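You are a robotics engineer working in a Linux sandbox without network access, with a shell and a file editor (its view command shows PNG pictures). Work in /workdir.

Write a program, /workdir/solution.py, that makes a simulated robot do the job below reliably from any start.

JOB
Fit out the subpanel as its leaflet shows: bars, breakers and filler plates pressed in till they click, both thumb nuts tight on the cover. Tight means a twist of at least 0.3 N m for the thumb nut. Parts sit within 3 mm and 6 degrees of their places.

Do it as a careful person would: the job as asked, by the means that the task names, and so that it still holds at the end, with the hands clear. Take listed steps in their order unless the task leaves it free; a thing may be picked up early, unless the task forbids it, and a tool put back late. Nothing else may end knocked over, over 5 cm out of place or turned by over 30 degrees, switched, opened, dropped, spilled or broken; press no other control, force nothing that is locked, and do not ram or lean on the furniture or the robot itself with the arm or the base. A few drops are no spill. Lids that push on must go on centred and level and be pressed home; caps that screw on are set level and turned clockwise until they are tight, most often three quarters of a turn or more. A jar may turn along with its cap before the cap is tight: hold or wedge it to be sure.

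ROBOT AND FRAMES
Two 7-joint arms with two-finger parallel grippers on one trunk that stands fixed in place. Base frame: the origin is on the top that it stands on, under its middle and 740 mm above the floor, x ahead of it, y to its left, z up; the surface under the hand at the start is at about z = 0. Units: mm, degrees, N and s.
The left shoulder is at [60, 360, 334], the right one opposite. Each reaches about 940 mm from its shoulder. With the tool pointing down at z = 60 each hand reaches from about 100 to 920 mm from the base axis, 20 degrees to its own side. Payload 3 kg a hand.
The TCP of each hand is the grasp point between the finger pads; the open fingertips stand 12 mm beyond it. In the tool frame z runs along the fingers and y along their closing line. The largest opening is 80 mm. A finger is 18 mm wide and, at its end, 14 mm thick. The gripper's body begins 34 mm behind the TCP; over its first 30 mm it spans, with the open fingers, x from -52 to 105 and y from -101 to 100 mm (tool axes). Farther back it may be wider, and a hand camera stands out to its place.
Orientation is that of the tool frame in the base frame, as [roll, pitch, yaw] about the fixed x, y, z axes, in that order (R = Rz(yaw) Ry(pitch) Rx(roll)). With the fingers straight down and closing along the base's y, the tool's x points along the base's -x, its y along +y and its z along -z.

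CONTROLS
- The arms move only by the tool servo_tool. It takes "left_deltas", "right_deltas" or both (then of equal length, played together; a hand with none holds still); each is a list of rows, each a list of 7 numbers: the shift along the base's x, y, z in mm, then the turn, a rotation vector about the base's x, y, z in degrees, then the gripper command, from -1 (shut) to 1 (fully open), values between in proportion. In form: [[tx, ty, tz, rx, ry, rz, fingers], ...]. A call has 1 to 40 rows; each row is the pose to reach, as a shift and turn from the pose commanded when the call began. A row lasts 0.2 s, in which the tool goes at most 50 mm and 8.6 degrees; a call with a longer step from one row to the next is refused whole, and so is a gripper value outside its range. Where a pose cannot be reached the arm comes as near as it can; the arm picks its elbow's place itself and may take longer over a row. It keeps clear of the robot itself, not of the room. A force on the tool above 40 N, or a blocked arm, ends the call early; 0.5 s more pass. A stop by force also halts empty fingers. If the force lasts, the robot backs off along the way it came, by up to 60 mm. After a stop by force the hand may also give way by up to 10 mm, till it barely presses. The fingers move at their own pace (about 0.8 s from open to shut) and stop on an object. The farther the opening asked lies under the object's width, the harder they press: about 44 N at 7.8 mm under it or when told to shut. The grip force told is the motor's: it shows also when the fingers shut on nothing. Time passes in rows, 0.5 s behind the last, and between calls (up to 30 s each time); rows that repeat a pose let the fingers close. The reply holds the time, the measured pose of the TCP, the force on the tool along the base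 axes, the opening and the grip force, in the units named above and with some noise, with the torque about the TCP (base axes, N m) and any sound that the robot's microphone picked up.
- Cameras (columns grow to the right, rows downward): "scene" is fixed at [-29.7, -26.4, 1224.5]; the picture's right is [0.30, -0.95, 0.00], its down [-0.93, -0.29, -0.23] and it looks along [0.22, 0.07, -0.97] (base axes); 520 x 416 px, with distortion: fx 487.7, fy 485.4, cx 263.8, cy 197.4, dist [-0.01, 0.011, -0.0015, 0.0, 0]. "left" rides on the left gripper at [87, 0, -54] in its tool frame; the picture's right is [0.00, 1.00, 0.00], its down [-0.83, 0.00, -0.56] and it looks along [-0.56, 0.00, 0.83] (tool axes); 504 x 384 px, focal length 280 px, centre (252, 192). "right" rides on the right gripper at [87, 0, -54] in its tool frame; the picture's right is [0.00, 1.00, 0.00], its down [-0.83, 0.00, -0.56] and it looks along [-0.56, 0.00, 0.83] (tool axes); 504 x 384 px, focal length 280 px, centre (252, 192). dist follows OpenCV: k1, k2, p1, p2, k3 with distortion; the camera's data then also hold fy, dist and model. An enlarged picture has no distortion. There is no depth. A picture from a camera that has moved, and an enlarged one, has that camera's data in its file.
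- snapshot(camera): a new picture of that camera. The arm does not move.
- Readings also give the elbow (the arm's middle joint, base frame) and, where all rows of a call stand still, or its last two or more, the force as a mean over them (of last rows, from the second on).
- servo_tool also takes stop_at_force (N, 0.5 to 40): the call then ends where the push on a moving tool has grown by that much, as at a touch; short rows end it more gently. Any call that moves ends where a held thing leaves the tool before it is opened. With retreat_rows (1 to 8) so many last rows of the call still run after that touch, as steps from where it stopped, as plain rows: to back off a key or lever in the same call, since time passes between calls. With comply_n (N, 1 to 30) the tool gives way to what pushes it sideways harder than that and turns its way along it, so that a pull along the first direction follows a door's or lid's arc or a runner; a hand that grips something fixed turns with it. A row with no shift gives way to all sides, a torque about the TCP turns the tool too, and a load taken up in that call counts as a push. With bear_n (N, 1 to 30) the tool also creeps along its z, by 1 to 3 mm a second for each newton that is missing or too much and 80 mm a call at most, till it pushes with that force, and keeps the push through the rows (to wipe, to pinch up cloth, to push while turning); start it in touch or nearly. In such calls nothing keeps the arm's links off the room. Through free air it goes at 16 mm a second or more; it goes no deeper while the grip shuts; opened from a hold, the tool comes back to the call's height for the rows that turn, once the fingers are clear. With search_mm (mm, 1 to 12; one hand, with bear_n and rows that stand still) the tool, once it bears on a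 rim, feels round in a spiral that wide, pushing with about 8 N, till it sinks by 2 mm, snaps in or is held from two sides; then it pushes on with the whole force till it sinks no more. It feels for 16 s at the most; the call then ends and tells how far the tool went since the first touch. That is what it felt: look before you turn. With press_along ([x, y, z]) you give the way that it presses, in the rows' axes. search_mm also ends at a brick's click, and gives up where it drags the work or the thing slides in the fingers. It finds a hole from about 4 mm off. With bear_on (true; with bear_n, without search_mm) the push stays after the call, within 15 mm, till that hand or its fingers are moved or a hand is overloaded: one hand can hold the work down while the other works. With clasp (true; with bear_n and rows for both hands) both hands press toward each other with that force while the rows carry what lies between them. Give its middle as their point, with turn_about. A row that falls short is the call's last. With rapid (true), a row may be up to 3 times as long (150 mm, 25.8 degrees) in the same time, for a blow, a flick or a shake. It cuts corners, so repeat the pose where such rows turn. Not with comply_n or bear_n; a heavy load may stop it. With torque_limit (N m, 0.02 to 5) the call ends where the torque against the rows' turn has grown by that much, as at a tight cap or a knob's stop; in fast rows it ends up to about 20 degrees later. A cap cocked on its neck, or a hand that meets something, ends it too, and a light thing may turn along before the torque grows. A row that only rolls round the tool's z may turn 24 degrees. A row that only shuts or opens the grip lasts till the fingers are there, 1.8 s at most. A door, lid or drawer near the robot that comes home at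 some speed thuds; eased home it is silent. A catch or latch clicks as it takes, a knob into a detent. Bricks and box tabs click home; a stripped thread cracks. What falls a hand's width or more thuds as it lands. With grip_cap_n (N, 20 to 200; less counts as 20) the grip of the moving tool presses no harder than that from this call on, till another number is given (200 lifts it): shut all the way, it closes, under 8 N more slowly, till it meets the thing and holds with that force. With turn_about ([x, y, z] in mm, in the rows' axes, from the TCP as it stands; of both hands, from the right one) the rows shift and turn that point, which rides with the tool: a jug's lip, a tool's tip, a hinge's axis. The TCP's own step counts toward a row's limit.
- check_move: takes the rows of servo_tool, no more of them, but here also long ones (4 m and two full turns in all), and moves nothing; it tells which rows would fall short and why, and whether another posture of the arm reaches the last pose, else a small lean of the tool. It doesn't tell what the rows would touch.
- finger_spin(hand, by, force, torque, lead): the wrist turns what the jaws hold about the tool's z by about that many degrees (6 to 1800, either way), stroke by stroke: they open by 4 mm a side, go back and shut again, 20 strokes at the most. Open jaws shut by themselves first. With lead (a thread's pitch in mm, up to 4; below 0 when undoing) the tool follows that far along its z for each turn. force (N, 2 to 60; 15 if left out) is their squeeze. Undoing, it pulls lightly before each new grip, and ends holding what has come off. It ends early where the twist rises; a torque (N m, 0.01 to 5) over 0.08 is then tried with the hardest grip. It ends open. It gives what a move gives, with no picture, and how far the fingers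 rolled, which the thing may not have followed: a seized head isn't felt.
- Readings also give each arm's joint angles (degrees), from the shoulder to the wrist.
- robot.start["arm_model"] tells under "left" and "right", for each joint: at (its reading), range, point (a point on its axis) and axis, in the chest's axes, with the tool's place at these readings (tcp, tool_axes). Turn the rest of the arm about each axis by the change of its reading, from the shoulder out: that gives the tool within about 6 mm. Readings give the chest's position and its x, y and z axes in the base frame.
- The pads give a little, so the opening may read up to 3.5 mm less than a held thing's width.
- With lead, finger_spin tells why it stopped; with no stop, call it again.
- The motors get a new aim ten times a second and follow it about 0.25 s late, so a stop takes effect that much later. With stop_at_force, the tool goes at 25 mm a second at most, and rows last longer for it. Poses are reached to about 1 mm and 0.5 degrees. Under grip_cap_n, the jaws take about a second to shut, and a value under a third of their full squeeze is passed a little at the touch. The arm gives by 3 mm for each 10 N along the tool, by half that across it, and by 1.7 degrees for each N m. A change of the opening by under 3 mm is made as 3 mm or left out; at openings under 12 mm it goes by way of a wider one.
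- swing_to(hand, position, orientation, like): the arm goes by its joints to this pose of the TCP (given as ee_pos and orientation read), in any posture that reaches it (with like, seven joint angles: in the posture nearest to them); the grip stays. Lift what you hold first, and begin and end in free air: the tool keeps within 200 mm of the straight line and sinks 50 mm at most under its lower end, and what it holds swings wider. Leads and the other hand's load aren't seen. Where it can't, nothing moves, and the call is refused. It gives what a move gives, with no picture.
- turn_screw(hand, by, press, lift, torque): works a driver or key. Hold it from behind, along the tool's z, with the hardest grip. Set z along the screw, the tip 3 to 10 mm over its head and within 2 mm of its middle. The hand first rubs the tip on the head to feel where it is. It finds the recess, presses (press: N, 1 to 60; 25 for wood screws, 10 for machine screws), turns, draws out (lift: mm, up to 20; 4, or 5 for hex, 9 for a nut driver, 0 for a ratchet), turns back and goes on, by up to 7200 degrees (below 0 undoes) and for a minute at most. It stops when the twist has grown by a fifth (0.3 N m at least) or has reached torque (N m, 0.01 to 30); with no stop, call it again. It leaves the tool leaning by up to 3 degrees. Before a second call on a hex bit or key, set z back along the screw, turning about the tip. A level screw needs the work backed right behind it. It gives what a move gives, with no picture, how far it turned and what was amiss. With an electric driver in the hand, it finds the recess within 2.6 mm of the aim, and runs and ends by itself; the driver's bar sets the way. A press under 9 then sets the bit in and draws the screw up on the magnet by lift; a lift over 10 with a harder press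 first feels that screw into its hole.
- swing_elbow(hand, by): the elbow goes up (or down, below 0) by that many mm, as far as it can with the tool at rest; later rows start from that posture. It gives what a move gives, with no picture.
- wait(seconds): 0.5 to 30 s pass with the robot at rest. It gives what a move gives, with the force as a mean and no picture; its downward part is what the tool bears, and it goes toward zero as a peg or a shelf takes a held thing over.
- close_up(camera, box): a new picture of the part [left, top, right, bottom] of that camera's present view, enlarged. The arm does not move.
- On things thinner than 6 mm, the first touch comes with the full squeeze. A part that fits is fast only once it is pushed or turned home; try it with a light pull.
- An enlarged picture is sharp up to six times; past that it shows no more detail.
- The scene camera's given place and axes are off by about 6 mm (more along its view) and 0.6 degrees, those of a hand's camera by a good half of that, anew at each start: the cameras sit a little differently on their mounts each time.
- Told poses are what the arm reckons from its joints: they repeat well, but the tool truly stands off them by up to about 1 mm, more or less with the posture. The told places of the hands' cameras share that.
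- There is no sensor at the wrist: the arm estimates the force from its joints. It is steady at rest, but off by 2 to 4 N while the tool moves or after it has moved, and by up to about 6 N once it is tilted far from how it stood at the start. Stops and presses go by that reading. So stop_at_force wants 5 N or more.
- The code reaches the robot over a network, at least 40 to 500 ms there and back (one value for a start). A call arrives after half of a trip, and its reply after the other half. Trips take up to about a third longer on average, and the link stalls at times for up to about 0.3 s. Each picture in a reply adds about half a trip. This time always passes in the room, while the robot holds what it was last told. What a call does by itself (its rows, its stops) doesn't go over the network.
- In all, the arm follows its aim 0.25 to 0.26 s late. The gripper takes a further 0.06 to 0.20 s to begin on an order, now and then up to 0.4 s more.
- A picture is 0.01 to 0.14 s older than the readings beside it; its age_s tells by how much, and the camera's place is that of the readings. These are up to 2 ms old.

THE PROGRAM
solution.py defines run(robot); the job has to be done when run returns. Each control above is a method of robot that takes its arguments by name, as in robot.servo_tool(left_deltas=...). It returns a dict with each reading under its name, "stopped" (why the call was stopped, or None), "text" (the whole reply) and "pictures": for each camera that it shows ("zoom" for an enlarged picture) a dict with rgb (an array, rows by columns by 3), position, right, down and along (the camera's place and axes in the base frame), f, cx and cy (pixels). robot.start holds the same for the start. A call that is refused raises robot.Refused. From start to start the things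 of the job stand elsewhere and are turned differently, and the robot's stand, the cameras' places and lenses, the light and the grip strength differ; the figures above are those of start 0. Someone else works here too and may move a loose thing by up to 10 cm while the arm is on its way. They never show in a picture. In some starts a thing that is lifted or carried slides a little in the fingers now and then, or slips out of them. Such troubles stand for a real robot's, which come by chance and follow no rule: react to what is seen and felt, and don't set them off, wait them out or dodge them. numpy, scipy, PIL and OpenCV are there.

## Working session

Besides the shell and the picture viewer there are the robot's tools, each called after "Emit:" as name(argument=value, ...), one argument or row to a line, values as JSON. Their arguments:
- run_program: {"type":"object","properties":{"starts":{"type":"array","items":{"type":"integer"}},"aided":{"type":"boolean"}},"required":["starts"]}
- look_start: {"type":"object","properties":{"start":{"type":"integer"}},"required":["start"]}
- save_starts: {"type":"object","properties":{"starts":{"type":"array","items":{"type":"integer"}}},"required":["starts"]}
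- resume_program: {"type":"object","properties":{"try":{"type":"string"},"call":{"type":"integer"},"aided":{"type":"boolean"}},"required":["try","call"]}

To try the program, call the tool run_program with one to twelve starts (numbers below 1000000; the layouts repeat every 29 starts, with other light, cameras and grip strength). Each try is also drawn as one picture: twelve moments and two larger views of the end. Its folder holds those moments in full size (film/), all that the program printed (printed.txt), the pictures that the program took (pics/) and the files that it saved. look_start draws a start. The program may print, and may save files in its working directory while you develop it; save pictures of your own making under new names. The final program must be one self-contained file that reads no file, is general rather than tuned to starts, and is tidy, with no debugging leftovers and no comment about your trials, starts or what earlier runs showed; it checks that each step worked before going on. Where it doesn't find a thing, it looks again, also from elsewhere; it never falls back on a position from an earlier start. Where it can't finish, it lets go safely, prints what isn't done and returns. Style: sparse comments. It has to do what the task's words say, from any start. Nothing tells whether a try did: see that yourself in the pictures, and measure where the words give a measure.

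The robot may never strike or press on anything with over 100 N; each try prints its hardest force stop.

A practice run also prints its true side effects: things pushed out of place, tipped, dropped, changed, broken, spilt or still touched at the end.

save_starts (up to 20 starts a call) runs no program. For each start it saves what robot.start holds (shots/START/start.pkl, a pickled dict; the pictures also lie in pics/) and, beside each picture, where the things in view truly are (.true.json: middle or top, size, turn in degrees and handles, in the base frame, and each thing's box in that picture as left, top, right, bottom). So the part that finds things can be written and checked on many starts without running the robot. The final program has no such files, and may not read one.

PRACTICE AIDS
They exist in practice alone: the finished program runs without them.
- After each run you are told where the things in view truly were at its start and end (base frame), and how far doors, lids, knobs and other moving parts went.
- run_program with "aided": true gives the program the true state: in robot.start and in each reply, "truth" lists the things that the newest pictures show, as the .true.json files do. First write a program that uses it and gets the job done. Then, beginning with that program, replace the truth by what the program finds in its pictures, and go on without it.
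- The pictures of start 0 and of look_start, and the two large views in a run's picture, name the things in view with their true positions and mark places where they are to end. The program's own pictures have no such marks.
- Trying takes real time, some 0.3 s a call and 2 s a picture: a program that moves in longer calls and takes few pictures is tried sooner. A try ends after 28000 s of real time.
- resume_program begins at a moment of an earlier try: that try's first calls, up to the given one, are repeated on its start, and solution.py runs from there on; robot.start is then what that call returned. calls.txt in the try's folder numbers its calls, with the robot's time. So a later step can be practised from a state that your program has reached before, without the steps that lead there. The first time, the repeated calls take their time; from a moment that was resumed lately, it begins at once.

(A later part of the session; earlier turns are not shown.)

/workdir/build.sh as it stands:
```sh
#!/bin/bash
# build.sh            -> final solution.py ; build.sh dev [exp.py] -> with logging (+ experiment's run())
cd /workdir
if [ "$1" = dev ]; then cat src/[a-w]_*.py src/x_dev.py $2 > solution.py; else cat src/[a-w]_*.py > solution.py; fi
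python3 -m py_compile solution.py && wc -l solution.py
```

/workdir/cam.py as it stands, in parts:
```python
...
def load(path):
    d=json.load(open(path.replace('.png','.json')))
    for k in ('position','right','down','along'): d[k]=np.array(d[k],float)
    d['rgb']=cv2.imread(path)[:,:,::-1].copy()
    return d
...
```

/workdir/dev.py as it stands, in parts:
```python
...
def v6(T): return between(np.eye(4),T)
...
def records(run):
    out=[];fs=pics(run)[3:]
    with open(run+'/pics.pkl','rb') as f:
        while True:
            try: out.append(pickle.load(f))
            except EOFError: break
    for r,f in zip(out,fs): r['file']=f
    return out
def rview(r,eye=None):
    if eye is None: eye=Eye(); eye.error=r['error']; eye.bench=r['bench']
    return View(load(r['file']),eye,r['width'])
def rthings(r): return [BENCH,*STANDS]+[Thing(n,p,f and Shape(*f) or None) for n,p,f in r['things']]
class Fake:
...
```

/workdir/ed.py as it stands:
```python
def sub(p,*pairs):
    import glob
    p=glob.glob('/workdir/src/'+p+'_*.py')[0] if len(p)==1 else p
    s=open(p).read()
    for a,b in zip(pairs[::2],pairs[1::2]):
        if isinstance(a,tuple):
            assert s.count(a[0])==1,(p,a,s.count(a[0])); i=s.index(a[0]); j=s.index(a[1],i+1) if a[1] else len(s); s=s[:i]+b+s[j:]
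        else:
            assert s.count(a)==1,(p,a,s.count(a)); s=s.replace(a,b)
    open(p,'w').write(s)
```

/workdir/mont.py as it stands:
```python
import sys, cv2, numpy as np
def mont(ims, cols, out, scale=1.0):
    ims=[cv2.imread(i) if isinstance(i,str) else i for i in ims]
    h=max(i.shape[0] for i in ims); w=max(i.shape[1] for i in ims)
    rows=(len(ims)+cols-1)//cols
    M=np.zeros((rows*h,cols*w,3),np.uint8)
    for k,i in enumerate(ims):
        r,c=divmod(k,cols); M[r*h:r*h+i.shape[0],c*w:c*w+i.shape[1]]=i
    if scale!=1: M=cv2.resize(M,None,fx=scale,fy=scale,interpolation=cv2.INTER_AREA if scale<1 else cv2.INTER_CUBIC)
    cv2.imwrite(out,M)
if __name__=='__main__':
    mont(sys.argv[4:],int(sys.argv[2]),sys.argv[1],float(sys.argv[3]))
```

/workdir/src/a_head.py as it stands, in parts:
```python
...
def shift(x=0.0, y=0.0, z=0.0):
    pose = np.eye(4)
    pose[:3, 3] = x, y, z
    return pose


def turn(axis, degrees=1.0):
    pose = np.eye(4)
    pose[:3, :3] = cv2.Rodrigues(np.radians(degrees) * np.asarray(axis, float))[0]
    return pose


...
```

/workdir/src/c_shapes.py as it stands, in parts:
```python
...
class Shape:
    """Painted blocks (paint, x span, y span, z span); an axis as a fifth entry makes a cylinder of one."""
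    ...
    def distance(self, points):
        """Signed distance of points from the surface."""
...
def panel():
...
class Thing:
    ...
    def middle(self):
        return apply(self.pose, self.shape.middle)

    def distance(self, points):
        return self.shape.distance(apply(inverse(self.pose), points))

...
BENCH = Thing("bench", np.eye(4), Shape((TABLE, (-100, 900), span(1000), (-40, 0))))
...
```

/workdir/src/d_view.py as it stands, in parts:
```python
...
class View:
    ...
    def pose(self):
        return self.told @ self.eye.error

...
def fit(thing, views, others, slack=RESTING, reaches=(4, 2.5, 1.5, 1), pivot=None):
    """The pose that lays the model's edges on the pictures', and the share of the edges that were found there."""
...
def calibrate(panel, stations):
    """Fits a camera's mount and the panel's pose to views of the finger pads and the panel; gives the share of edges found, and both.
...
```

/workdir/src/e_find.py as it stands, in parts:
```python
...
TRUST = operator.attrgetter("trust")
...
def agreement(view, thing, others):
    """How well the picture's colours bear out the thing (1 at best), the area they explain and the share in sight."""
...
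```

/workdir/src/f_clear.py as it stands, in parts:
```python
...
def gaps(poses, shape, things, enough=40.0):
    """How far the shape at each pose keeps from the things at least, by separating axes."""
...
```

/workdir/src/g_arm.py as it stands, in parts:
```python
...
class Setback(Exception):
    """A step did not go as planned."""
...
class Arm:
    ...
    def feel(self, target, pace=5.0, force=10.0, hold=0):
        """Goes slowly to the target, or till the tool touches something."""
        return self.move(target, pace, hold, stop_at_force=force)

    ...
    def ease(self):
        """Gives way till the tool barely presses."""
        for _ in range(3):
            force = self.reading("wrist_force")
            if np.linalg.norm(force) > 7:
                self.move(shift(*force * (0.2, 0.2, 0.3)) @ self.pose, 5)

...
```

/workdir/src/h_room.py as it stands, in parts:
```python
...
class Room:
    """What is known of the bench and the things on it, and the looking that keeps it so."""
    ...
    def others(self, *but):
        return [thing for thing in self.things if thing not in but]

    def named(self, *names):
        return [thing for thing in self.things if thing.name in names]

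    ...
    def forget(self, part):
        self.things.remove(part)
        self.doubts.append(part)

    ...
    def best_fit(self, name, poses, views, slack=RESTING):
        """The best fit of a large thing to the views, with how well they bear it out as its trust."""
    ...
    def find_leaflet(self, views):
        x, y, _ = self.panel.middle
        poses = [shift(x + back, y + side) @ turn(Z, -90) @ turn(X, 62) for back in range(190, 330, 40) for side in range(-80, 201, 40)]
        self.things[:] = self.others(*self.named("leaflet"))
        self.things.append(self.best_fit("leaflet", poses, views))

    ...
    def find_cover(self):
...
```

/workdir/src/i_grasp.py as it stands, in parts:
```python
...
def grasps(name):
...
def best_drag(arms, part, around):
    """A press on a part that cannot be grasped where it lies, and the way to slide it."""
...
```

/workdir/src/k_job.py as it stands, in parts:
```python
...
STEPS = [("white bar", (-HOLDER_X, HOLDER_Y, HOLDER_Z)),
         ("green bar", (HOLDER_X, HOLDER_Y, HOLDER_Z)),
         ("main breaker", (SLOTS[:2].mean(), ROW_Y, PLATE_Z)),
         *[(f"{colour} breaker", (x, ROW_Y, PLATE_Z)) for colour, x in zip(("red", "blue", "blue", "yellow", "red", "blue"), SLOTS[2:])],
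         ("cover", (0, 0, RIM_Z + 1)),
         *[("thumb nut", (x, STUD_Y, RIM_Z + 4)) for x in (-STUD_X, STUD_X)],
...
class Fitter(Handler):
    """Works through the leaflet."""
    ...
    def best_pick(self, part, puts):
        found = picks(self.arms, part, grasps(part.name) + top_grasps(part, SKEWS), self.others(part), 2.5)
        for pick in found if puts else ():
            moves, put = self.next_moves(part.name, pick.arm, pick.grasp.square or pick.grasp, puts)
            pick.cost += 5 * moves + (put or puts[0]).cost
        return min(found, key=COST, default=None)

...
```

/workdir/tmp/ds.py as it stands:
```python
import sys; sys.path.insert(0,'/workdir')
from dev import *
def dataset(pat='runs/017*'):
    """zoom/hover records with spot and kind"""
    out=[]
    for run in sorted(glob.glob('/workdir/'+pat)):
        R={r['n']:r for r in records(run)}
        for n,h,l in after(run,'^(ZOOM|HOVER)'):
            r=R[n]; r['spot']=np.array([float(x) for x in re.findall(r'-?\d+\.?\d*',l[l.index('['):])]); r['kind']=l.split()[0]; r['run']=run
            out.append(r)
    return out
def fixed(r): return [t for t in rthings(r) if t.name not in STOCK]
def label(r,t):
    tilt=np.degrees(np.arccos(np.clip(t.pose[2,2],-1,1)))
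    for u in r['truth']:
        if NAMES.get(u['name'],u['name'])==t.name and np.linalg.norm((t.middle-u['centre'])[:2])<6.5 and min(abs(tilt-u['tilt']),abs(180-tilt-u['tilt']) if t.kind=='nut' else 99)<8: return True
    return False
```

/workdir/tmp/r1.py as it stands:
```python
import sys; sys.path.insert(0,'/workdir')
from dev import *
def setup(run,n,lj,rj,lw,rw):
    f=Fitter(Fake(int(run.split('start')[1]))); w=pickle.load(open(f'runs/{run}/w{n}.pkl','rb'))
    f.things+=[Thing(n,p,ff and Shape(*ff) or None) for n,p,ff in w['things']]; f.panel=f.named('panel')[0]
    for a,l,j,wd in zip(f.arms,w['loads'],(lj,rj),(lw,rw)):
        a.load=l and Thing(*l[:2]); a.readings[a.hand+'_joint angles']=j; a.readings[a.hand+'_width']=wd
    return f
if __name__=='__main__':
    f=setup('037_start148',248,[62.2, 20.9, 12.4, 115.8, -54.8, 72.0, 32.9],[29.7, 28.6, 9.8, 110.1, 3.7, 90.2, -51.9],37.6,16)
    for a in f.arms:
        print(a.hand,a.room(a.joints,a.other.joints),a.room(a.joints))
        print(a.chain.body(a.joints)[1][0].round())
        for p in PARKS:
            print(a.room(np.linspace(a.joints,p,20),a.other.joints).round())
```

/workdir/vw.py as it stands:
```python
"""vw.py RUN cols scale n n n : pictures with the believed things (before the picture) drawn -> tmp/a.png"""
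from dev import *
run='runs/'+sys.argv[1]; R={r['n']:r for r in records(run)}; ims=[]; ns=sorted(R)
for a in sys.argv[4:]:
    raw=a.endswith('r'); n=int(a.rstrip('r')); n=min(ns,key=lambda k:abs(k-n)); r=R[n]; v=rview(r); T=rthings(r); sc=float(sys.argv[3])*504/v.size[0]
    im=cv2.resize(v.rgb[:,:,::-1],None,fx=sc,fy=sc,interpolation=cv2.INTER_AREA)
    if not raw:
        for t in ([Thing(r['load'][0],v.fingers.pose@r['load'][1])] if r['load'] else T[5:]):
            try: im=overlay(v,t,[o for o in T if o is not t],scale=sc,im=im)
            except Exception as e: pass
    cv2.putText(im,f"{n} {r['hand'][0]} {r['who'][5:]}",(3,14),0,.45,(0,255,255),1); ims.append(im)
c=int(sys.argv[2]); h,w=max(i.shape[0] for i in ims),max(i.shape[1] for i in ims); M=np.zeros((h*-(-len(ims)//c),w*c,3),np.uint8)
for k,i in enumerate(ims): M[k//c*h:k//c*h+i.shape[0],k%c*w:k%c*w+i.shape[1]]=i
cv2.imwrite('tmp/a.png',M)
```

```bash
cd /workdir && export OMP_NUM_THREADS=1 && python3 - <<'E'
from ed import sub
sub('h','''            thing.trust = share * max(agreement(view, thing, self.things)[0] for view in views)
            found.append(thing)
        return max(found, key=TRUST)
''','''            matches, gains, _ = np.transpose([agreement(view, thing, self.things) for view in views])
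            thing.trust = share * matches.max()
            found.append((thing.trust * max(gains.sum(), 1), thing))
        return max(found, key=operator.itemgetter(0))[1]
''','''        self.things[:] = self.others(*self.named("leaflet"))
        self.things.append(self.best_fit("leaflet", poses, views))
''','''        rough = self.best_fit("leaflet", poses, views)
        return self.best_fit("leaflet", [rough.pose @ shift(side) for side in range(-160, 161, 20)], views)
''','''        self.find_leaflet(views)
        self.panel.pose = self.calibrate(self.right)
''','''        leaflet = self.find_leaflet(views)
        self.things.append(leaflet)
        self.panel.pose = self.calibrate(self.right)
''','''        self.find_leaflet(views)
        self.find_cover()
''','''        leaflet.pose = fit(leaflet, views, self.others(leaflet), reaches=(14, 10, 6, 4, 3))[0]
        self.find_cover()
''')
E
cat > tmp/lf2.py <<'E'
import sys; sys.path.insert(0,'/workdir')
from dev import *
for run in sorted(glob.glob('runs/051_*')):
    R=records(run)
    tr=[t for r in R[:12] for t in r['truth'] if t['name']=='subpanel leaflet'][0]
    vs=[r for r in R if r['who'].startswith('look<get_bearings')]
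    room=Room(Fake(0),[]); room.things[:]=rthings(vs[0]); room.panel=room.named('panel')[0]
    views=[rview(r) for r in vs]
    def err(t):
        a=np.radians(tr['yaw']); d=t.middle[:2]-tr['centre'][:2]
        return np.array([d@(np.cos(a),np.sin(a)),d@(-np.sin(a),np.cos(a))-49]).round()
    leaflet=room.find_leaflet(views); e0=err(leaflet)
    for v,r in zip(views,vs): v.eye.error=[q for q in R if q['hand']==r['hand']][-1]['error']
    leaflet.pose=fit(leaflet,views,room.things,reaches=(14,10,6,4,3))[0]
    print(run[-3:],e0,err(leaflet),round(leaflet.trust,2),flush=True)
E
python3 tmp/lf2.py; sed -n 95,165p src/c_shapes.py; cat src/f_clear.py
```

```text
173 [-1.  2.] [-1. -1.] 0.41
174 [0. 1.] [-0.  1.] 0.44
175 [-0.  3.] [-0. -0.] 0.34
176 [-0.  5.] [-0. -0.] 0.39
177 [2. 0.] [-1. -1.] 0.42
178 [4. 2.] [1. 0.] 0.37
179 [-2. -2.] [ 0. -0.] 0.47
180 [3. 2.] [ 1. -1.] 0.39
181 [ 5. -1.] [ 0. -1.] 0.42
182 [-6.  5.] [1. 2.] 0.39
183 [ 6. -4.] [-1. -0.] 0.43
184 [5. 4.] [1. 0.] 0.37


PITCH, ROW_Y, PLATE_Z, RIM_Z = 25.4, 28.0, 15.0, 61.0
HOLDER_X, HOLDER_Y, HOLDER_Z = 66.0, -52.0, 29.0
STUD_X, STUD_Y, STUD_TOP = 151.0, -20.0, 81.0
SLOTS, SCREWS = (np.arange(10) - 4.5) * PITCH, range(-40, 41, 10)


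def breaker(paint, poles=1):
    half = poles * PITCH / 2 - 0.2
    return Shape((BLACK, span(half), span(38), (0, 44)),
                 (paint, span(half), span(23), (44, 58)),
                 (BLACK, span(half - 6.3), (-8.5, -1), (58, 69)),
                 (WHITE, span(0.1, half), (-29.5, 17.5), (15.6, 38)))


def bar(paint, screws):
    return Shape((paint, span(50), span(8), (0, 10)),
                 (METAL, span(48), span(5.5), (10, 21.5)),
                 *[(screws, span(3, x), span(3), (21.5, 24), 2) for x in SCREWS],
                 *[(BLACK, span(2.3, x), span(0.1, y), span(2.3, 15.8), 1) for x in SCREWS for y in (-5.5, 5.5)])


def panel():
    blocks = [(GREY, span(168), span(88), (0, 3)), (BLACK, span(131), span(44.2, ROW_Y), (3, PLATE_Z))]
    blocks += [(paint, span(1.1, x), span(7, 48.5), z) for x in SLOTS for paint, z in ((BLACK, (PLATE_Z, 27)), (COPPER, span(0.1, 27)))]
    for side, paint in ((-1, WHITE), (1, GREEN)):
        x = side * HOLDER_X
        blocks += [(GREY, span(1, side * 169), span(90), (0, RIM_Z)), (GREY, span(168), span(1, side * 89), (0, RIM_Z)),
                   (BLACK, span(131), span(2.7, ROW_Y + side * 41.5), (PLATE_Z, 23)),
                   (BLACK, span(50, x), span(10, HOLDER_Y), (3, HOLDER_Z)),
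                   (paint, span(25, x), span(6, HOLDER_Y), span(0.1, HOLDER_Z)),
                   (GREY, (side * 141, side * 168), span(12, STUD_Y), (RIM_Z - 2, RIM_Z)),
                   (GREY, span(3, side * STUD_X), span(3, STUD_Y), (RIM_Z, STUD_TOP), 2)]
    return Shape(*blocks)


def finger_blocks(opening, margin=0.0):
    inner = opening / 2 - margin
    steps = [(9, 0, 14, -6, 12), (9.5, 7, 19, -14, -6), (10, 11, 24, -22, -14), (10.5, 11, 27, -36, -22)]
    return [(ANY, span(half + margin), (side * (inner + near), side * (inner + far + 2 * margin)), (back, front + margin))
            for half, near, far, back, front in steps for side in (-1, 1)]


def pads(opening):
    return Shape(*[(BLACK, span(8.2), span(4.8, side * (opening / 2 + 5.2)), (-5, 10.3)) for side in (-1, 1)])


SHAPES = {
    "white bar": bar(WHITE, METAL),
    "green bar": bar(GREEN, GREEN),
    "main breaker": breaker(WHITE, 2),
    "red breaker": breaker(RED),
    "blue breaker": breaker(BLUE),
    "yellow breaker": breaker(YELLOW),
    "filler plate": Shape((BLACK, span(11), span(23.3), (0, 7.5)),
                          (BLACK, span(12.4), span(28), (7.5, 10)),
                          (BLACK, span(5), span(14), (10, 22))),
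    "thumb nut": Shape((BRASS, span(13.2), span(13.2), (6, 18), 2), (BRASS, span(8), span(8), (0, 6), 2),
                       *[(BLACK, span(3.2), span(3.2), span(0.1, z), 2) for z in (0, 18)]),
    "cover": Shape((GREY, span(170), (-90, ROW_Y - 24.3), (0, 3)), (GREY, span(170), (ROW_Y + 24.3, 90), (0, 3)),
                   *[(GREY, (side * 128.4, side * 170), span(24.3, ROW_Y), (0, 3)) for side in (-1, 1)],
                   *[(ANY, span(3.6, side * STUD_X), span(3.6, STUD_Y), span(0.1, 3), 2) for side in (-1, 1)],
                   (BLACK, span(35), span(7, -21), (3, 25)),
                   (WHITE, span(45, -85), span(14, -64), span(0.1, 3)),
                   (YELLOW, span(45, 85), span(14, -64), span(0.1, 3))),
    "panel": panel(),
    "rest": Shape((WOOD, span(10), span(110), (0, 18)), *[(WOOD, span(85), span(10, y), (0, 18)) for y in (-120, 120)]),
    "leaflet": Shape((WHITE, span(210), (0, 300), (-3, 0)), (ANY, span(208), (0, 300), (-170, -3))),
}



# ---------------------------------------------------------------- clearance

@functools.lru_cache(maxsize=None)
def gripper(opening):
    """The hand and its wrist in the tool frame."""
    return Shape(*finger_blocks(opening),
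                 (ANY, span(18), span(100), (-42, -34)), (ANY, span(20.5), span(102), (-64, -42)),
                 (ANY, span(25), span(104), (-110, -64)), (ANY, (-53, -20), span(18), (-84, -45)),
                 (ANY, (74, 107), span(14), (-84, -48)), (ANY, (20, 80), span(6), (-105, -68)),
                 (ANY, span(33), span(90), (-156, -112)), (ANY, span(8), span(104), (-130, -110)),
                 (ANY, span(46), span(46), (-290, -108), 2))


def extent(axes, halves, curved):
    parts = np.abs(axes) * halves[:, None]
    return (parts * ~curved[:, None]).sum(2) + np.linalg.norm(parts * curved[:, None], axis=2)


def gaps(poses, shape, things, enough=40.0):
    """How far the shape at each pose keeps from the things at least, by separating axes."""
    least = np.full(len(poses), float(enough))
    middles, halves, curved = shape.solids
    places = poses[:, :3, :3] @ shape.middle + poses[:, :3, 3]
    for thing in things:
        near = np.flatnonzero(np.linalg.norm(places - thing.middle, axis=1) < shape.radius + thing.shape.radius + least)
        local = inverse(thing.pose) @ poses[near]
        frames = local[:, :3, :3].transpose(0, 2, 1)
        their_middles, their_halves, their_curved = thing.shape.solids
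        offsets = (middles @ frames + local[:, None, :3, 3])[:, :, None] - their_middles
        rough = (np.abs(offsets) - (halves @ np.abs(frames))[:, :, None] - their_halves).max(3)
        index, own, their = np.nonzero(rough < least[near, None, None])
        offset, frame = offsets[index, own, their][:, None], frames[index]
        closest = offset - np.clip(offset @ frame.transpose(0, 2, 1), -halves[own, None], halves[own, None]) @ frame
        crossed = np.cross(np.eye(3)[:, None], frame[:, None]).reshape(-1, 9, 3)
        axes = np.concatenate([np.broadcast_to(np.eye(3), frame.shape), frame, crossed, closest * their_curved[their, None]], 1)
        axes = np.where(np.abs(axes).max(2, keepdims=True) > 1e-4, unit(axes), Z)
        gap = (np.abs((axes * offset).sum(2)) - extent(axes, their_halves[their], their_curved[their])
               - extent(axes @ frame.transpose(0, 2, 1), halves[own], curved[own]))
        np.minimum.at(least, near[index], gap.max(1))
    return least
```

```bash
cd /workdir && export OMP_NUM_THREADS=1 && for r in 034_start116 038_start145 051_start174; do echo $r; grep -n ">> \(pick\|drag\) thumb" runs/$r/log.txt | cut -c1-200; grep "locate.*-> thumb nut \[2[0-9][0-9]" runs/$r/log.txt | cut -c1-150; done; python3 vw.py 051_start174 2 1.0 $(grep -B1 "locate.*-> thumb nut \[2[0-9][0-9]" runs/051_start174/log.txt | grep "^#" | head -1 | awk '{print $2}') 760r
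```

```text
034_start116
925:>> pick thumb nut [458.89 164.93   9.  ] left 7.79 26.6 [ 0.8   0.   17.92] [-0.26  0.   -0.97]
955:>> pick thumb nut [399.83 -79.9    9.  ] right 2.79 26.6 [ 0.  0. 16.] [-0. -0. -1.]
1046:>> pick thumb nut [214.81 133.25   9.  ] right 8.01 26.6 [-2.79  0.   18.89] [ 0.5  -0.   -0.87]
1076:>> pick thumb nut [319.78 -78.9    9.  ] left 2.26 26.6 [ 0.  0. 16.] [-0. -0. -1.]
1106:>> pick thumb nut [320.14 -68.23   9.  ] right 2.16 26.6 [ 0.  0. 16.] [-0. -0. -1.]
   locate 0.7s ['thumb nut'] [214.67 133.68  15.  ] -> thumb nut [214.81 133.25   9.  ] z [ 0. -0.  1.] x [ 1.   -0.03 -0.  ] 0.82
   locate 1.6s ['thumb nut'] [214.81 133.25   9.  ] -> thumb nut [215.73 134.7    9.  ] z [0. 0. 1.] x [ 1.   -0.03 -0.  ] 0.88
038_start145
848:>> pick thumb nut [460.1  165.93   9.  ] left 7.79 26.6 [ 0.8   0.   17.92] [-0.26  0.   -0.97]
878:>> pick thumb nut [400.17 -79.34   9.  ] right 2.79 26.6 [ 0.  0. 16.] [-0. -0. -1.]
960:>> pick thumb nut [215.67 134.96   9.  ] right 8.36 26.6 [-2.79  0.   18.89] [ 0.5  -0.   -0.87]
991:>> pick thumb nut [400.23 -80.3    9.  ] right 1.9 26.6 [ 0.  0. 16.] [-0. -0. -1.]
   locate 0.7s ['thumb nut'] [216.48 135.37  15.  ] -> thumb nut [215.67 134.96   9.  ] z [ 0. -0.  1.] x [ 1.    0.08 -0.  ] 0.78
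   locate 0.9s ['thumb nut'] [215.67 134.96   9.  ] -> thumb nut [217.02 133.84   9.  ] z [ 0. -0.  1.] x [ 1.    0.08 -0.  ] 0.86
051_start174
861:>> pick thumb nut [460.32 166.49   9.  ] left 7.79 26.6 [ 0.8   0.   17.92] [-0.26  0.   -0.97]
891:>> pick thumb nut [399.25 -79.59   9.  ] right 2.79 26.6 [ 0.  0. 16.] [-0. -0. -1.]
   locate 0.7s ['thumb nut'] [216.03 136.13  15.  ] -> thumb nut [215.56 135.45   9.  ] z [0. 0. 1.] x [ 0.98  0.22 -0.  ] 0.81
```

View /workdir/tmp/a.png

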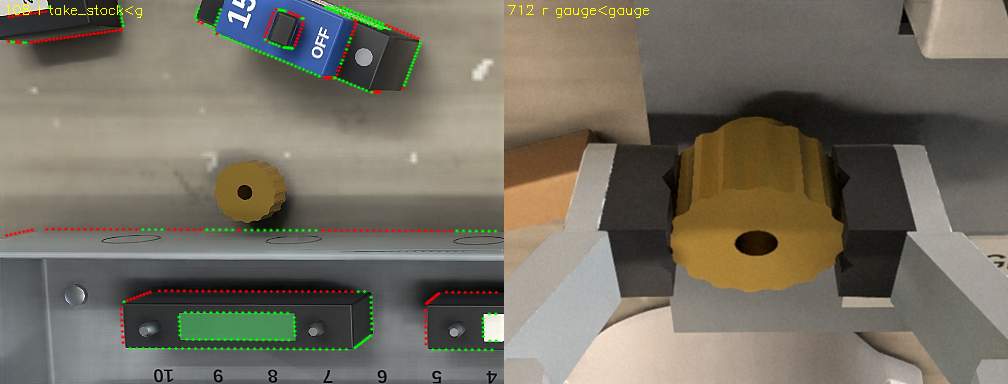

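```bash
cd /workdir && export OMP_NUM_THREADS=1 && cat tmp/r2.py | head -30; cat > tmp/nn1.py <<'E'
import sys; sys.path.insert(0,'/workdir')
from dev import *
w=pickle.load(open('runs/051_start174/w763.pkl','rb'))
f=Fitter(Fake(174)); f.things+=[Thing(n,p,s and Shape(*s) or None) for n,p,s in w['things']]; f.panel=f.named('panel')[0]
nut=f.named('thumb nut')[0]; print(nut.middle,f.panel.middle,v6(f.panel.pose))
puts=f.puts(Thing('thumb nut',np.eye(4)),STEPS[11][1],grasps('thumb nut'))
for x,y in ((215.6,135.4),(219,135),(219,250),(219,60),(430,250),(430,120),(320,14),(320,386)):
  for yaw in (0,5,10,15):
    nut.pose=shift(x,y)@turn(Z,yaw); t=time.time()
    p=f.best_pick(nut,puts); t1=time.time()-t
    d=None if p else best_drag(f.arms,nut,f.others(nut))
    print(x,y,yaw,'gap',gaps(nut.pose[None],nut.shape,[f.panel])[0].round(1),p and (p.arm.hand,round(p.cost,1)),d and (d[0].arm.hand,len(d[1])),round(t1,1),round(time.time()-t,1),flush=True)
E
python3 tmp/nn1.py
```

```text
import sys; sys.path.insert(0,'/workdir'); sys.path.insert(0,'/workdir/tmp')
from r1 import *
cases=[]
for r in sorted(glob.glob('runs/03[47]*')):
    n=0
    for l in open(r+'/log.txt',errors='ignore'):
        if l.startswith('#'): n=int(l.split()[1])
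        if l.startswith('>> hand_over') and os.path.exists(f'{r}/w{n}.pkl'):
            f=setup(r[5:],n,PARKS[0],PARKS[0],40,40)
            g=next(a for a in f.arms if a.load); w=pickle.load(open(f'{r}/w{n}.pkl','rb')); ld=[x for x in w['loads'] if x][0]
            g.grasp=Grasp(inverse(ld[1]),ld[2]); g.readings[g.hand+'_width']=ld[2]
            name=g.load.name; place=[p for nm,p in STEPS if nm==name][0]
            puts=f.puts(Thing(name,np.eye(4)),place,grasps(name)+[g.grasp]); mv,put=f.next_moves(name,g,g.grasp,puts)
            if not put: continue
            for k,(offer,wait) in enumerate(itertools.islice(meetings(g,put.grasp,(380,f.panel.middle[1]-300)),4)):
                gj=g.chain.solve((offer[0]@shift(z=-70))[None],offer[1],12,0)[0][0]; tj=g.other.chain.solve((wait[0]@shift(z=70))[None],wait[1],12,0)[0][0]
                cases.append(dict(run=r[5:],n=n,k=k,giver=g.hand,gj=gj,tj=tj,name=name,grasp=put.grasp.pose,width=put.grasp.width,tool=put.pose@put.grasp.pose,mv=mv))
    print(r,len(cases),flush=True)
pickle.dump(cases,open('tmp/meet.pkl','wb'))
[215.56 135.45   9.  ] [324.97 200.29  43.51] [324.96 200.3    0.01  -0.     0.01 -90.03]
215.6 135.4 0 gap 6.1 ('right', np.float64(7.9)) None 0.4 0.4
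215.6 135.4 5 gap 6.1 ('right', np.float64(8.6)) None 0.4 0.4
215.6 135.4 10 gap 6.1 None None 0.2 0.8
215.6 135.4 15 gap 6.1 None None 0.2 0.5
219 135 0 gap 2.7 ('right', np.float64(9.0)) None 0.5 0.5
219 135 5 gap 2.7 None None 0.2 0.4
219 135 10 gap 2.7 None None 0.3 0.4
219 135 15 gap 2.7 None None 0.2 0.4
219 250 0 gap 2.8 None None 0.4 0.6
219 250 5 gap 2.8 None None 0.2 0.4
219 250 10 gap 2.8 None None 0.2 0.4
219 250 15 gap 2.8 None None 0.2 0.4
219 60 0 gap 2.7 ('right', np.float64(9.7)) None 0.4 0.4
219 60 5 gap 2.7 None None 0.2 0.4
219 60 10 gap 2.7 None None 0.2 0.4
219 60 15 gap 2.7 None None 0.2 0.4
430 250 0 gap 1.8 ('left', np.float64(8.4)) None 0.4 0.4
430 250 5 gap 1.8 None None 0.3 0.5
430 250 10 gap 1.8 None None 0.3 0.5
430 250 15 gap 1.8 None None 0.3 0.5
430 120 0 gap 1.9 ('left', np.float64(8.5)) None 0.4 0.4
430 120 5 gap 1.9 None None 0.2 0.4
430 120 10 gap 1.9 None None 0.2 0.4
430 120 15 gap 1.9 None None 0.2 0.4
320 14 0 gap 3.1 ('left', np.float64(8.3)) None 0.3 0.3
320 14 5 gap 3.1 None None 0.2 0.4
320 14 10 gap 3.1 None None 0.2 0.4
320 14 15 gap 3.1 None ('left', 5) 0.2 1.8
320 386 0 gap 2.5 ('left', np.float64(9.7)) None 0.4 0.4
320 386 5 gap 2.5 None None 0.2 0.5
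320 386 10 gap 2.5 None None 0.2 0.4
320 386 15 gap 2.5 None None 0.2 0.4
```

```bash
cd /workdir && export OMP_NUM_THREADS=1 && python3 - <<'E'
from ed import sub
sub('k','''        parts = self.named(name)
        choices =''','''        parts = self.named(name)
        for part in parts:
            part.pose = lined_up(part, min(self.others(BENCH, part), key=lambda thing: thing.distance(part.middle)))
        choices =''','''        raise Setback(f"no way to get hold of the {name}")''','''        for part in parts:
            self.forget(part)
        raise Setback(f"no way to get hold of the {name}")''')
sub('i','''def standoff(tools):''','''def lined_up(part, neighbour):
    """The part's pose; a standing nut, being round, is given the spin that lets the jaws shut along its neighbour's side."""
    x, y, _ = neighbour.pose[:3, 0] @ part.pose[:3, :3]
    return part.pose @ turn(Z, np.degrees(np.arctan2(y, x))) if part.kind == "nut" and abs(part.pose[2, 2]) > 0.9 else part.pose


def standoff(tools):''')
E
cat > tmp/nn2.py <<'E'
import sys; sys.path.insert(0,'/workdir')
from dev import *
w=pickle.load(open('runs/051_start174/w763.pkl','rb'))
f=Fitter(Fake(174)); f.things+=[Thing(n,p,s and Shape(*s) or None) for n,p,s in w['things'] if n!='filler plate']; f.panel=f.named('panel')[0]
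nut=f.named('thumb nut')[0]
puts=f.puts(Thing('thumb nut',np.eye(4)),STEPS[11][1],grasps('thumb nut'))
ys=range(-10,440,30); print('    ',' '.join(f'{y:3d}' for y in ys))
for x in (110,140,170,190,205,216,220,300,430,434,445,470,520,545):
  s=''
  for y in ys:
    nut.pose=shift(x,y)@turn(Z,13)
    if gaps(nut.pose[None],nut.shape,f.others(BENCH,nut))[0]<1: s+='   #'; continue
    nut.pose=lined_up(nut,min(f.others(BENCH,nut),key=lambda t:t.distance(nut.middle)))
    s+='   .' if f.best_pick(nut,[]) else '   d' if best_drag(f.arms,nut,f.others(nut)) else '   X'
  print(f'{x:3d}',s,flush=True)
E
python3 tmp/nn2.py
```

```text
     -10  20  50  80 110 140 170 200 230 260 290 320 350 380 410
110    .   .   .   .   .   .   .   .   .   X   #   #   #   #   #
140    .   .   .   .   .   .   .   .   X   X   X   #   #   #   X
170    .   .   .   .   .   .   .   d   d   X   X   X   X   X   X
190    .   .   .   .   .   .   .   d   d   d   X   X   X   X   X
205    .   .   .   .   .   .   .   d   d   .   X   X   X   X   #
216    .   .   .   .   .   .   .   .   X   X   X   X   X   X   #
220    .   .   .   .   .   .   .   .   X   X   X   X   X   X   #
300    .   #   #   #   #   #   #   #   #   #   #   #   #   #   .
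430    .   .   .   .   .   .   .   .   .   .   .   .   .   .   .
434    .   .   .   .   .   .   .   .   .   .   .   .   .   .   .
445    .   .   .   .   .   .   .   .   .   .   .   .   .   .   .
470    .   .   .   .   .   .   .   .   .   .   .   .   .   .   .
520    .   .   .   .   .   .   .   .   .   .   .   .   .   .   .
545    .   .   .   #   #   #   #   #   #   #   #   .   .   .   .
```

```bash
cd /workdir && cat runs/051_*/log.txt | grep "feel<click" | sed -E "s/.*'stop_at_force': ([0-9]+)\}(.*)/\1 \2/" | sed -E 's/stops so far[^N]*N//; s/stopped in row [0-9]+ \((left|right) hand\): the force on the tool//; s/; the commanded.*//' | sort | uniq -c | sort -rn | cut -c1-150; sed -n '/^# 34[0-3] /p' runs/051_start174/log.txt | cut -c1-260; sed -n '/^# 27[4-8] /p' runs/051_start179/log.txt | cut -c1-260; cat runs/051_*/log.txt | grep "bear<lower" | wc -l
```

```text
     92 26  heard: snap  changed by as much as was asked
     22 26  heard: snap   changed by as much as was asked
      4 26  heard: snap
      1 26  heard: snap   passed its limit at 46 N (the readings are from after the stop)
      1 26  heard: snap   passed its limit at 43 N (the readings are from after the stop)
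      1 26  heard: snap   passed its limit at 42 N (the readings are from after the stop)
      1 26  heard: snap 
# 340 r move<feel<lower 606.2 [353.6 236.7  81.8] F [ 0.3 -0.9 -0.7] w 45.6 {'stop_at_force': 7} stopped in row 12 (right hand): the force on the tool changed by as much as was asked; the commanded pose now lies on the row's line, as far along as the tool got
# 341 r move<bear<lower 609.3 [353.5 237.3  74. ] F [-4.  -7.6 13.8] w 45.6 {'bear_n': 16, 'press_along': [0, 0, -1]}
# 342 r move<feel<click 612.5 [353.3 237.2  72.8] F [-0.3 -1.1  1.8] w 45.6 {'stop_at_force': 26} heard: snap stops so far: 1, the hardest at 42 N stopped in row 14 (right hand): the force on the tool passed its limit at 42 N (the readings are from after the s
# 343 r move<grip<release 613.7 [353.2 237.1  72.7] F [-0.7  0.   2.1] w 53.5  stops so far: 1, the hardest at 42 N
# 274 r move<feel<seat 502.6 [273.8 158.2  58.9] F [ 1.1 -1.   1. ] w 15.2 {'stop_at_force': 15}
# 275 r move<feel<lower 505.1 [273.4 159.2  53.4] F [ 0.4 -1.4  1.5] w 15.2 {'stop_at_force': 7} stopped in row 9 (right hand): the force on the tool changed by as much as was asked; the commanded pose now lies on the row's line, as far along as the tool got
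# 276 r move<bear<lower 508.3 [273.6 159.   47.5] F [-1.3 -7.1 14.6] w 15.2 {'bear_n': 16, 'press_along': [0, 0, -1]}
# 277 r move<feel<click 511.0 [273.2 158.8  45.6] F [ 0.5 -2.2  2. ] w 15.2 {'stop_at_force': 26} heard: snap stops so far: 1, the hardest at 46 N stopped in row 11 (right hand): the force on the tool passed its limit at 46 N (the readings are from after the s
# 278 r move<grip<release 512.3 [273.3 158.8  45.6] F [ 1.3 -0.9  0.7] w 23.0  stops so far: 1, the hardest at 46 N
12
```

```bash
cd /workdir && export OMP_NUM_THREADS=1 && python3 - <<'E'
from ed import sub
sub('k','''            if self.sounds["snap"] == snaps:
                arm.feel(''','''            if self.sounds["snap"] == snaps:
                arm.ease()
                arm.feel(''')
E
for r in 175 178; do grep -B1 "locate.*-> green bar" runs/051_start$r/log.txt | grep -v "^--" | paste - - | cut -c1-200; done; cat tmp/b1.py tmp/b2.py; ls -la tmp/bars.pkl
```

```text
# 103 l look<take_stock<g close_up	   locate 3.2s ['green bar'] [453.37 104.62  15.  ] -> green bar [446.7   96.25  12.  ] z [0. 0. 1.] x [ 0.07  1.   -0.  ] 0.49
# 125 r look<take_stock<g close_up	   locate 4.6s ['green bar'] [446.7   96.25  12.  ] -> green bar [451.89  96.41   7.41] z [-0.98  0.07 -0.21] x [-0.07 -1.    0.  ] 0.52
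# 187 l look<take_stock<g close_up	   locate 6.0s ['green bar'] [451.89  96.41   7.41] -> green bar [446.97  96.4   12.  ] z [0. 0. 1.] x [ 0.07  1.   -0.  ] 0.68
# 240 l look<confirm<drag close_up	   locate 6.2s ['green bar'] [446.97  96.4   12.  ] -> green bar [447.8   96.86  12.  ] z [-0.  0.  1.] x [ 0.07  1.   -0.  ] 0.65
# 251 l look<confirm<drag close_up	   locate 10.1s ['green bar'] [471.78 144.86  12.  ] -> green bar [462.62 126.41  12.  ] z [-0. -0.  1.] x [0.43 0.9  0.  ] 0.55
# 255 l look<confirm<drag close_up	   locate 6.3s ['green bar'] [462.62 126.41  12.  ] -> green bar [462.91 126.29  12.  ] z [-0. -0.  1.] x [0.43 0.9  0.  ] 0.59
# 264 l look<confirm<drag close_up	   locate 7.5s ['green bar'] [486.  113.9  12. ] -> green bar [482.48 115.19  12.  ] z [-0. -0.  1.] x [0.6 0.8 0. ] 0.58
# 271 r look<confirm<pick close_up	   locate 4.3s ['green bar'] [482.48 115.19  12.  ] -> green bar [482.17 114.59  12.  ] z [ 0. -0.  1.] x [ 0.6  0.8 -0. ] 0.7
# 285 l look<take_stock<g close_up	   locate 5.4s ['green bar'] [477.87 118.42  15.  ] -> green bar [479.43 118.55   7.41] z [ 0.36 -0.91 -0.21] x [ 0.93  0.37 -0.  ] 0.48
# 289 l look<confirm<pick close_up	   locate 5.1s ['green bar'] [479.43 118.55   7.41] -> green bar [481.43 114.52  12.  ] z [ 0. -0.  1.] x [ 0.93  0.37 -0.  ] 0.75
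# 296 r look<confirm<pick close_up	   locate 5.6s ['green bar'] [481.43 114.52  12.  ] -> green bar [482.2  114.22  12.  ] z [ 0. -0.  1.] x [0.93 0.37 0.  ] 0.73
# 142 r look<take_stock<g close_up	   locate 4.8s ['green bar'] [455.31 -35.66  15.  ] -> green bar [449.72 -84.1   12.  ] z [0. 0. 1.] x [ 0.17  0.99 -0.  ] 0.67
# 148 r look<take_stock<g close_up	   locate 5.5s ['green bar'] [449.72 -84.1   12.  ] -> green bar [454.2  -81.98   7.41] z [-0.96  0.17 -0.21] x [-0.17 -0.99 -0.  ] 0.54
# 217 r look<confirm<drag close_up	   locate 8.3s ['green bar'] [454.2  -81.98   7.41] -> green bar [450.54 -84.04  12.  ] z [-0.  0.  1.] x [ 0.17  0.99 -0.  ] 0.44
# 221 r look<confirm<drag close_up	   locate 4.0s ['green bar'] [450.54 -84.04  12.  ] -> green bar [449.76 -83.97  12.  ] z [-0.  0.  1.] x [-0.17 -0.99  0.  ] 0.68
# 232 r look<confirm<drag close_up	   locate 5.5s ['green bar'] [474.18 -36.56  12.  ] -> green bar [470.73 -39.75  12.  ] z [ 0. -0.  1.] x [ 0.78  0.63 -0.  ] 0.76
# 236 r look<confirm<pick close_up	   locate 4.7s ['green bar'] [470.73 -39.75  12.  ] -> green bar [470.88 -40.02  12.  ] z [0. 0. 1.] x [-0.78 -0.63  0.  ] 0.73
import sys; sys.path.insert(0,'/workdir/tmp')
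from ds import *
D=[]
for run in sorted(glob.glob('runs/028*')+glob.glob('runs/030*')):
    R={r['n']:r for r in records(run)}; cnt=collections.Counter()
    for n,h,l in after(run,'^   locate.*\\[.*bar.*\\] +\\[.*->'):
        r=R.get(n)
        if r is None: continue
        names=eval(re.search(r"\['.*?'\]",l)[0]); spot=np.array([float(x) for x in re.findall(r'-?\d+\.?\d*',l.split("']")[1].split('->')[0])])
        r['true']=[t for t in r['truth'] if NAMES.get(t['name']) in names and np.linalg.norm((spot-t['centre'])[:2])<55]
        key=(tuple(names),bool(r['true']),r['who'][:9]); cnt[key]+=1
        if cnt[key]>(5 if r['true'] else 2): continue
        r['run']=run; r['spot']=spot; r['names']=names; D.append(r)
pickle.dump(D,open('tmp/bars.pkl','wb')); print(len(D),sum(bool(r['true']) for r in D))
import sys; sys.path.insert(0,'/workdir/tmp')
from ds import *
from multiprocessing import Pool
D=pickle.load(open('tmp/bars.pkl','rb'))
def one(r):
    v=rview(r); T=[t for t in rthings(r) if not(t.name in r['names'] and np.linalg.norm((t.middle-r['spot'])[:2])<12)]
    t=locate(v,r['names'],r['spot'],T,30 if 'confirm' in r['who'] else 45)
    k=('ok' if label(r,t) else 'WRONG' if r['true'] else 'FALSE') if t else 'MISS' if r['true'] else 'none'
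    return k,t and (t.name,t.pose,t.trust)
with Pool(2) as p: O=p.map(one,D,4)
pickle.dump(O,open('tmp/bars_out.pkl','wb'))
print(collections.Counter(o[0] for o in O)); print('trust ok',np.quantile([o[1][2] for o in O if o[0]=='ok'],[0,.05,.25,.5]))
for i,(r,(k,t)) in enumerate(zip(D,O)):
    if k.isupper(): print(i,k,r['run'][-3:],r['n'],r['who'][5:9],[(u['name'][:7],u['centre'][:2],u['tilt']) for u in r['true']],t and (t[0][:7],Thing(*t[:2]).middle.round().tolist(),round(float(t[2]),2)))
-rw-r--r-- 1 agent agent 2661339 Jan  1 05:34 tmp/bars.pkl
```

```bash
cd /workdir && ./build.sh dev
```

```text
2164 solution.py
```

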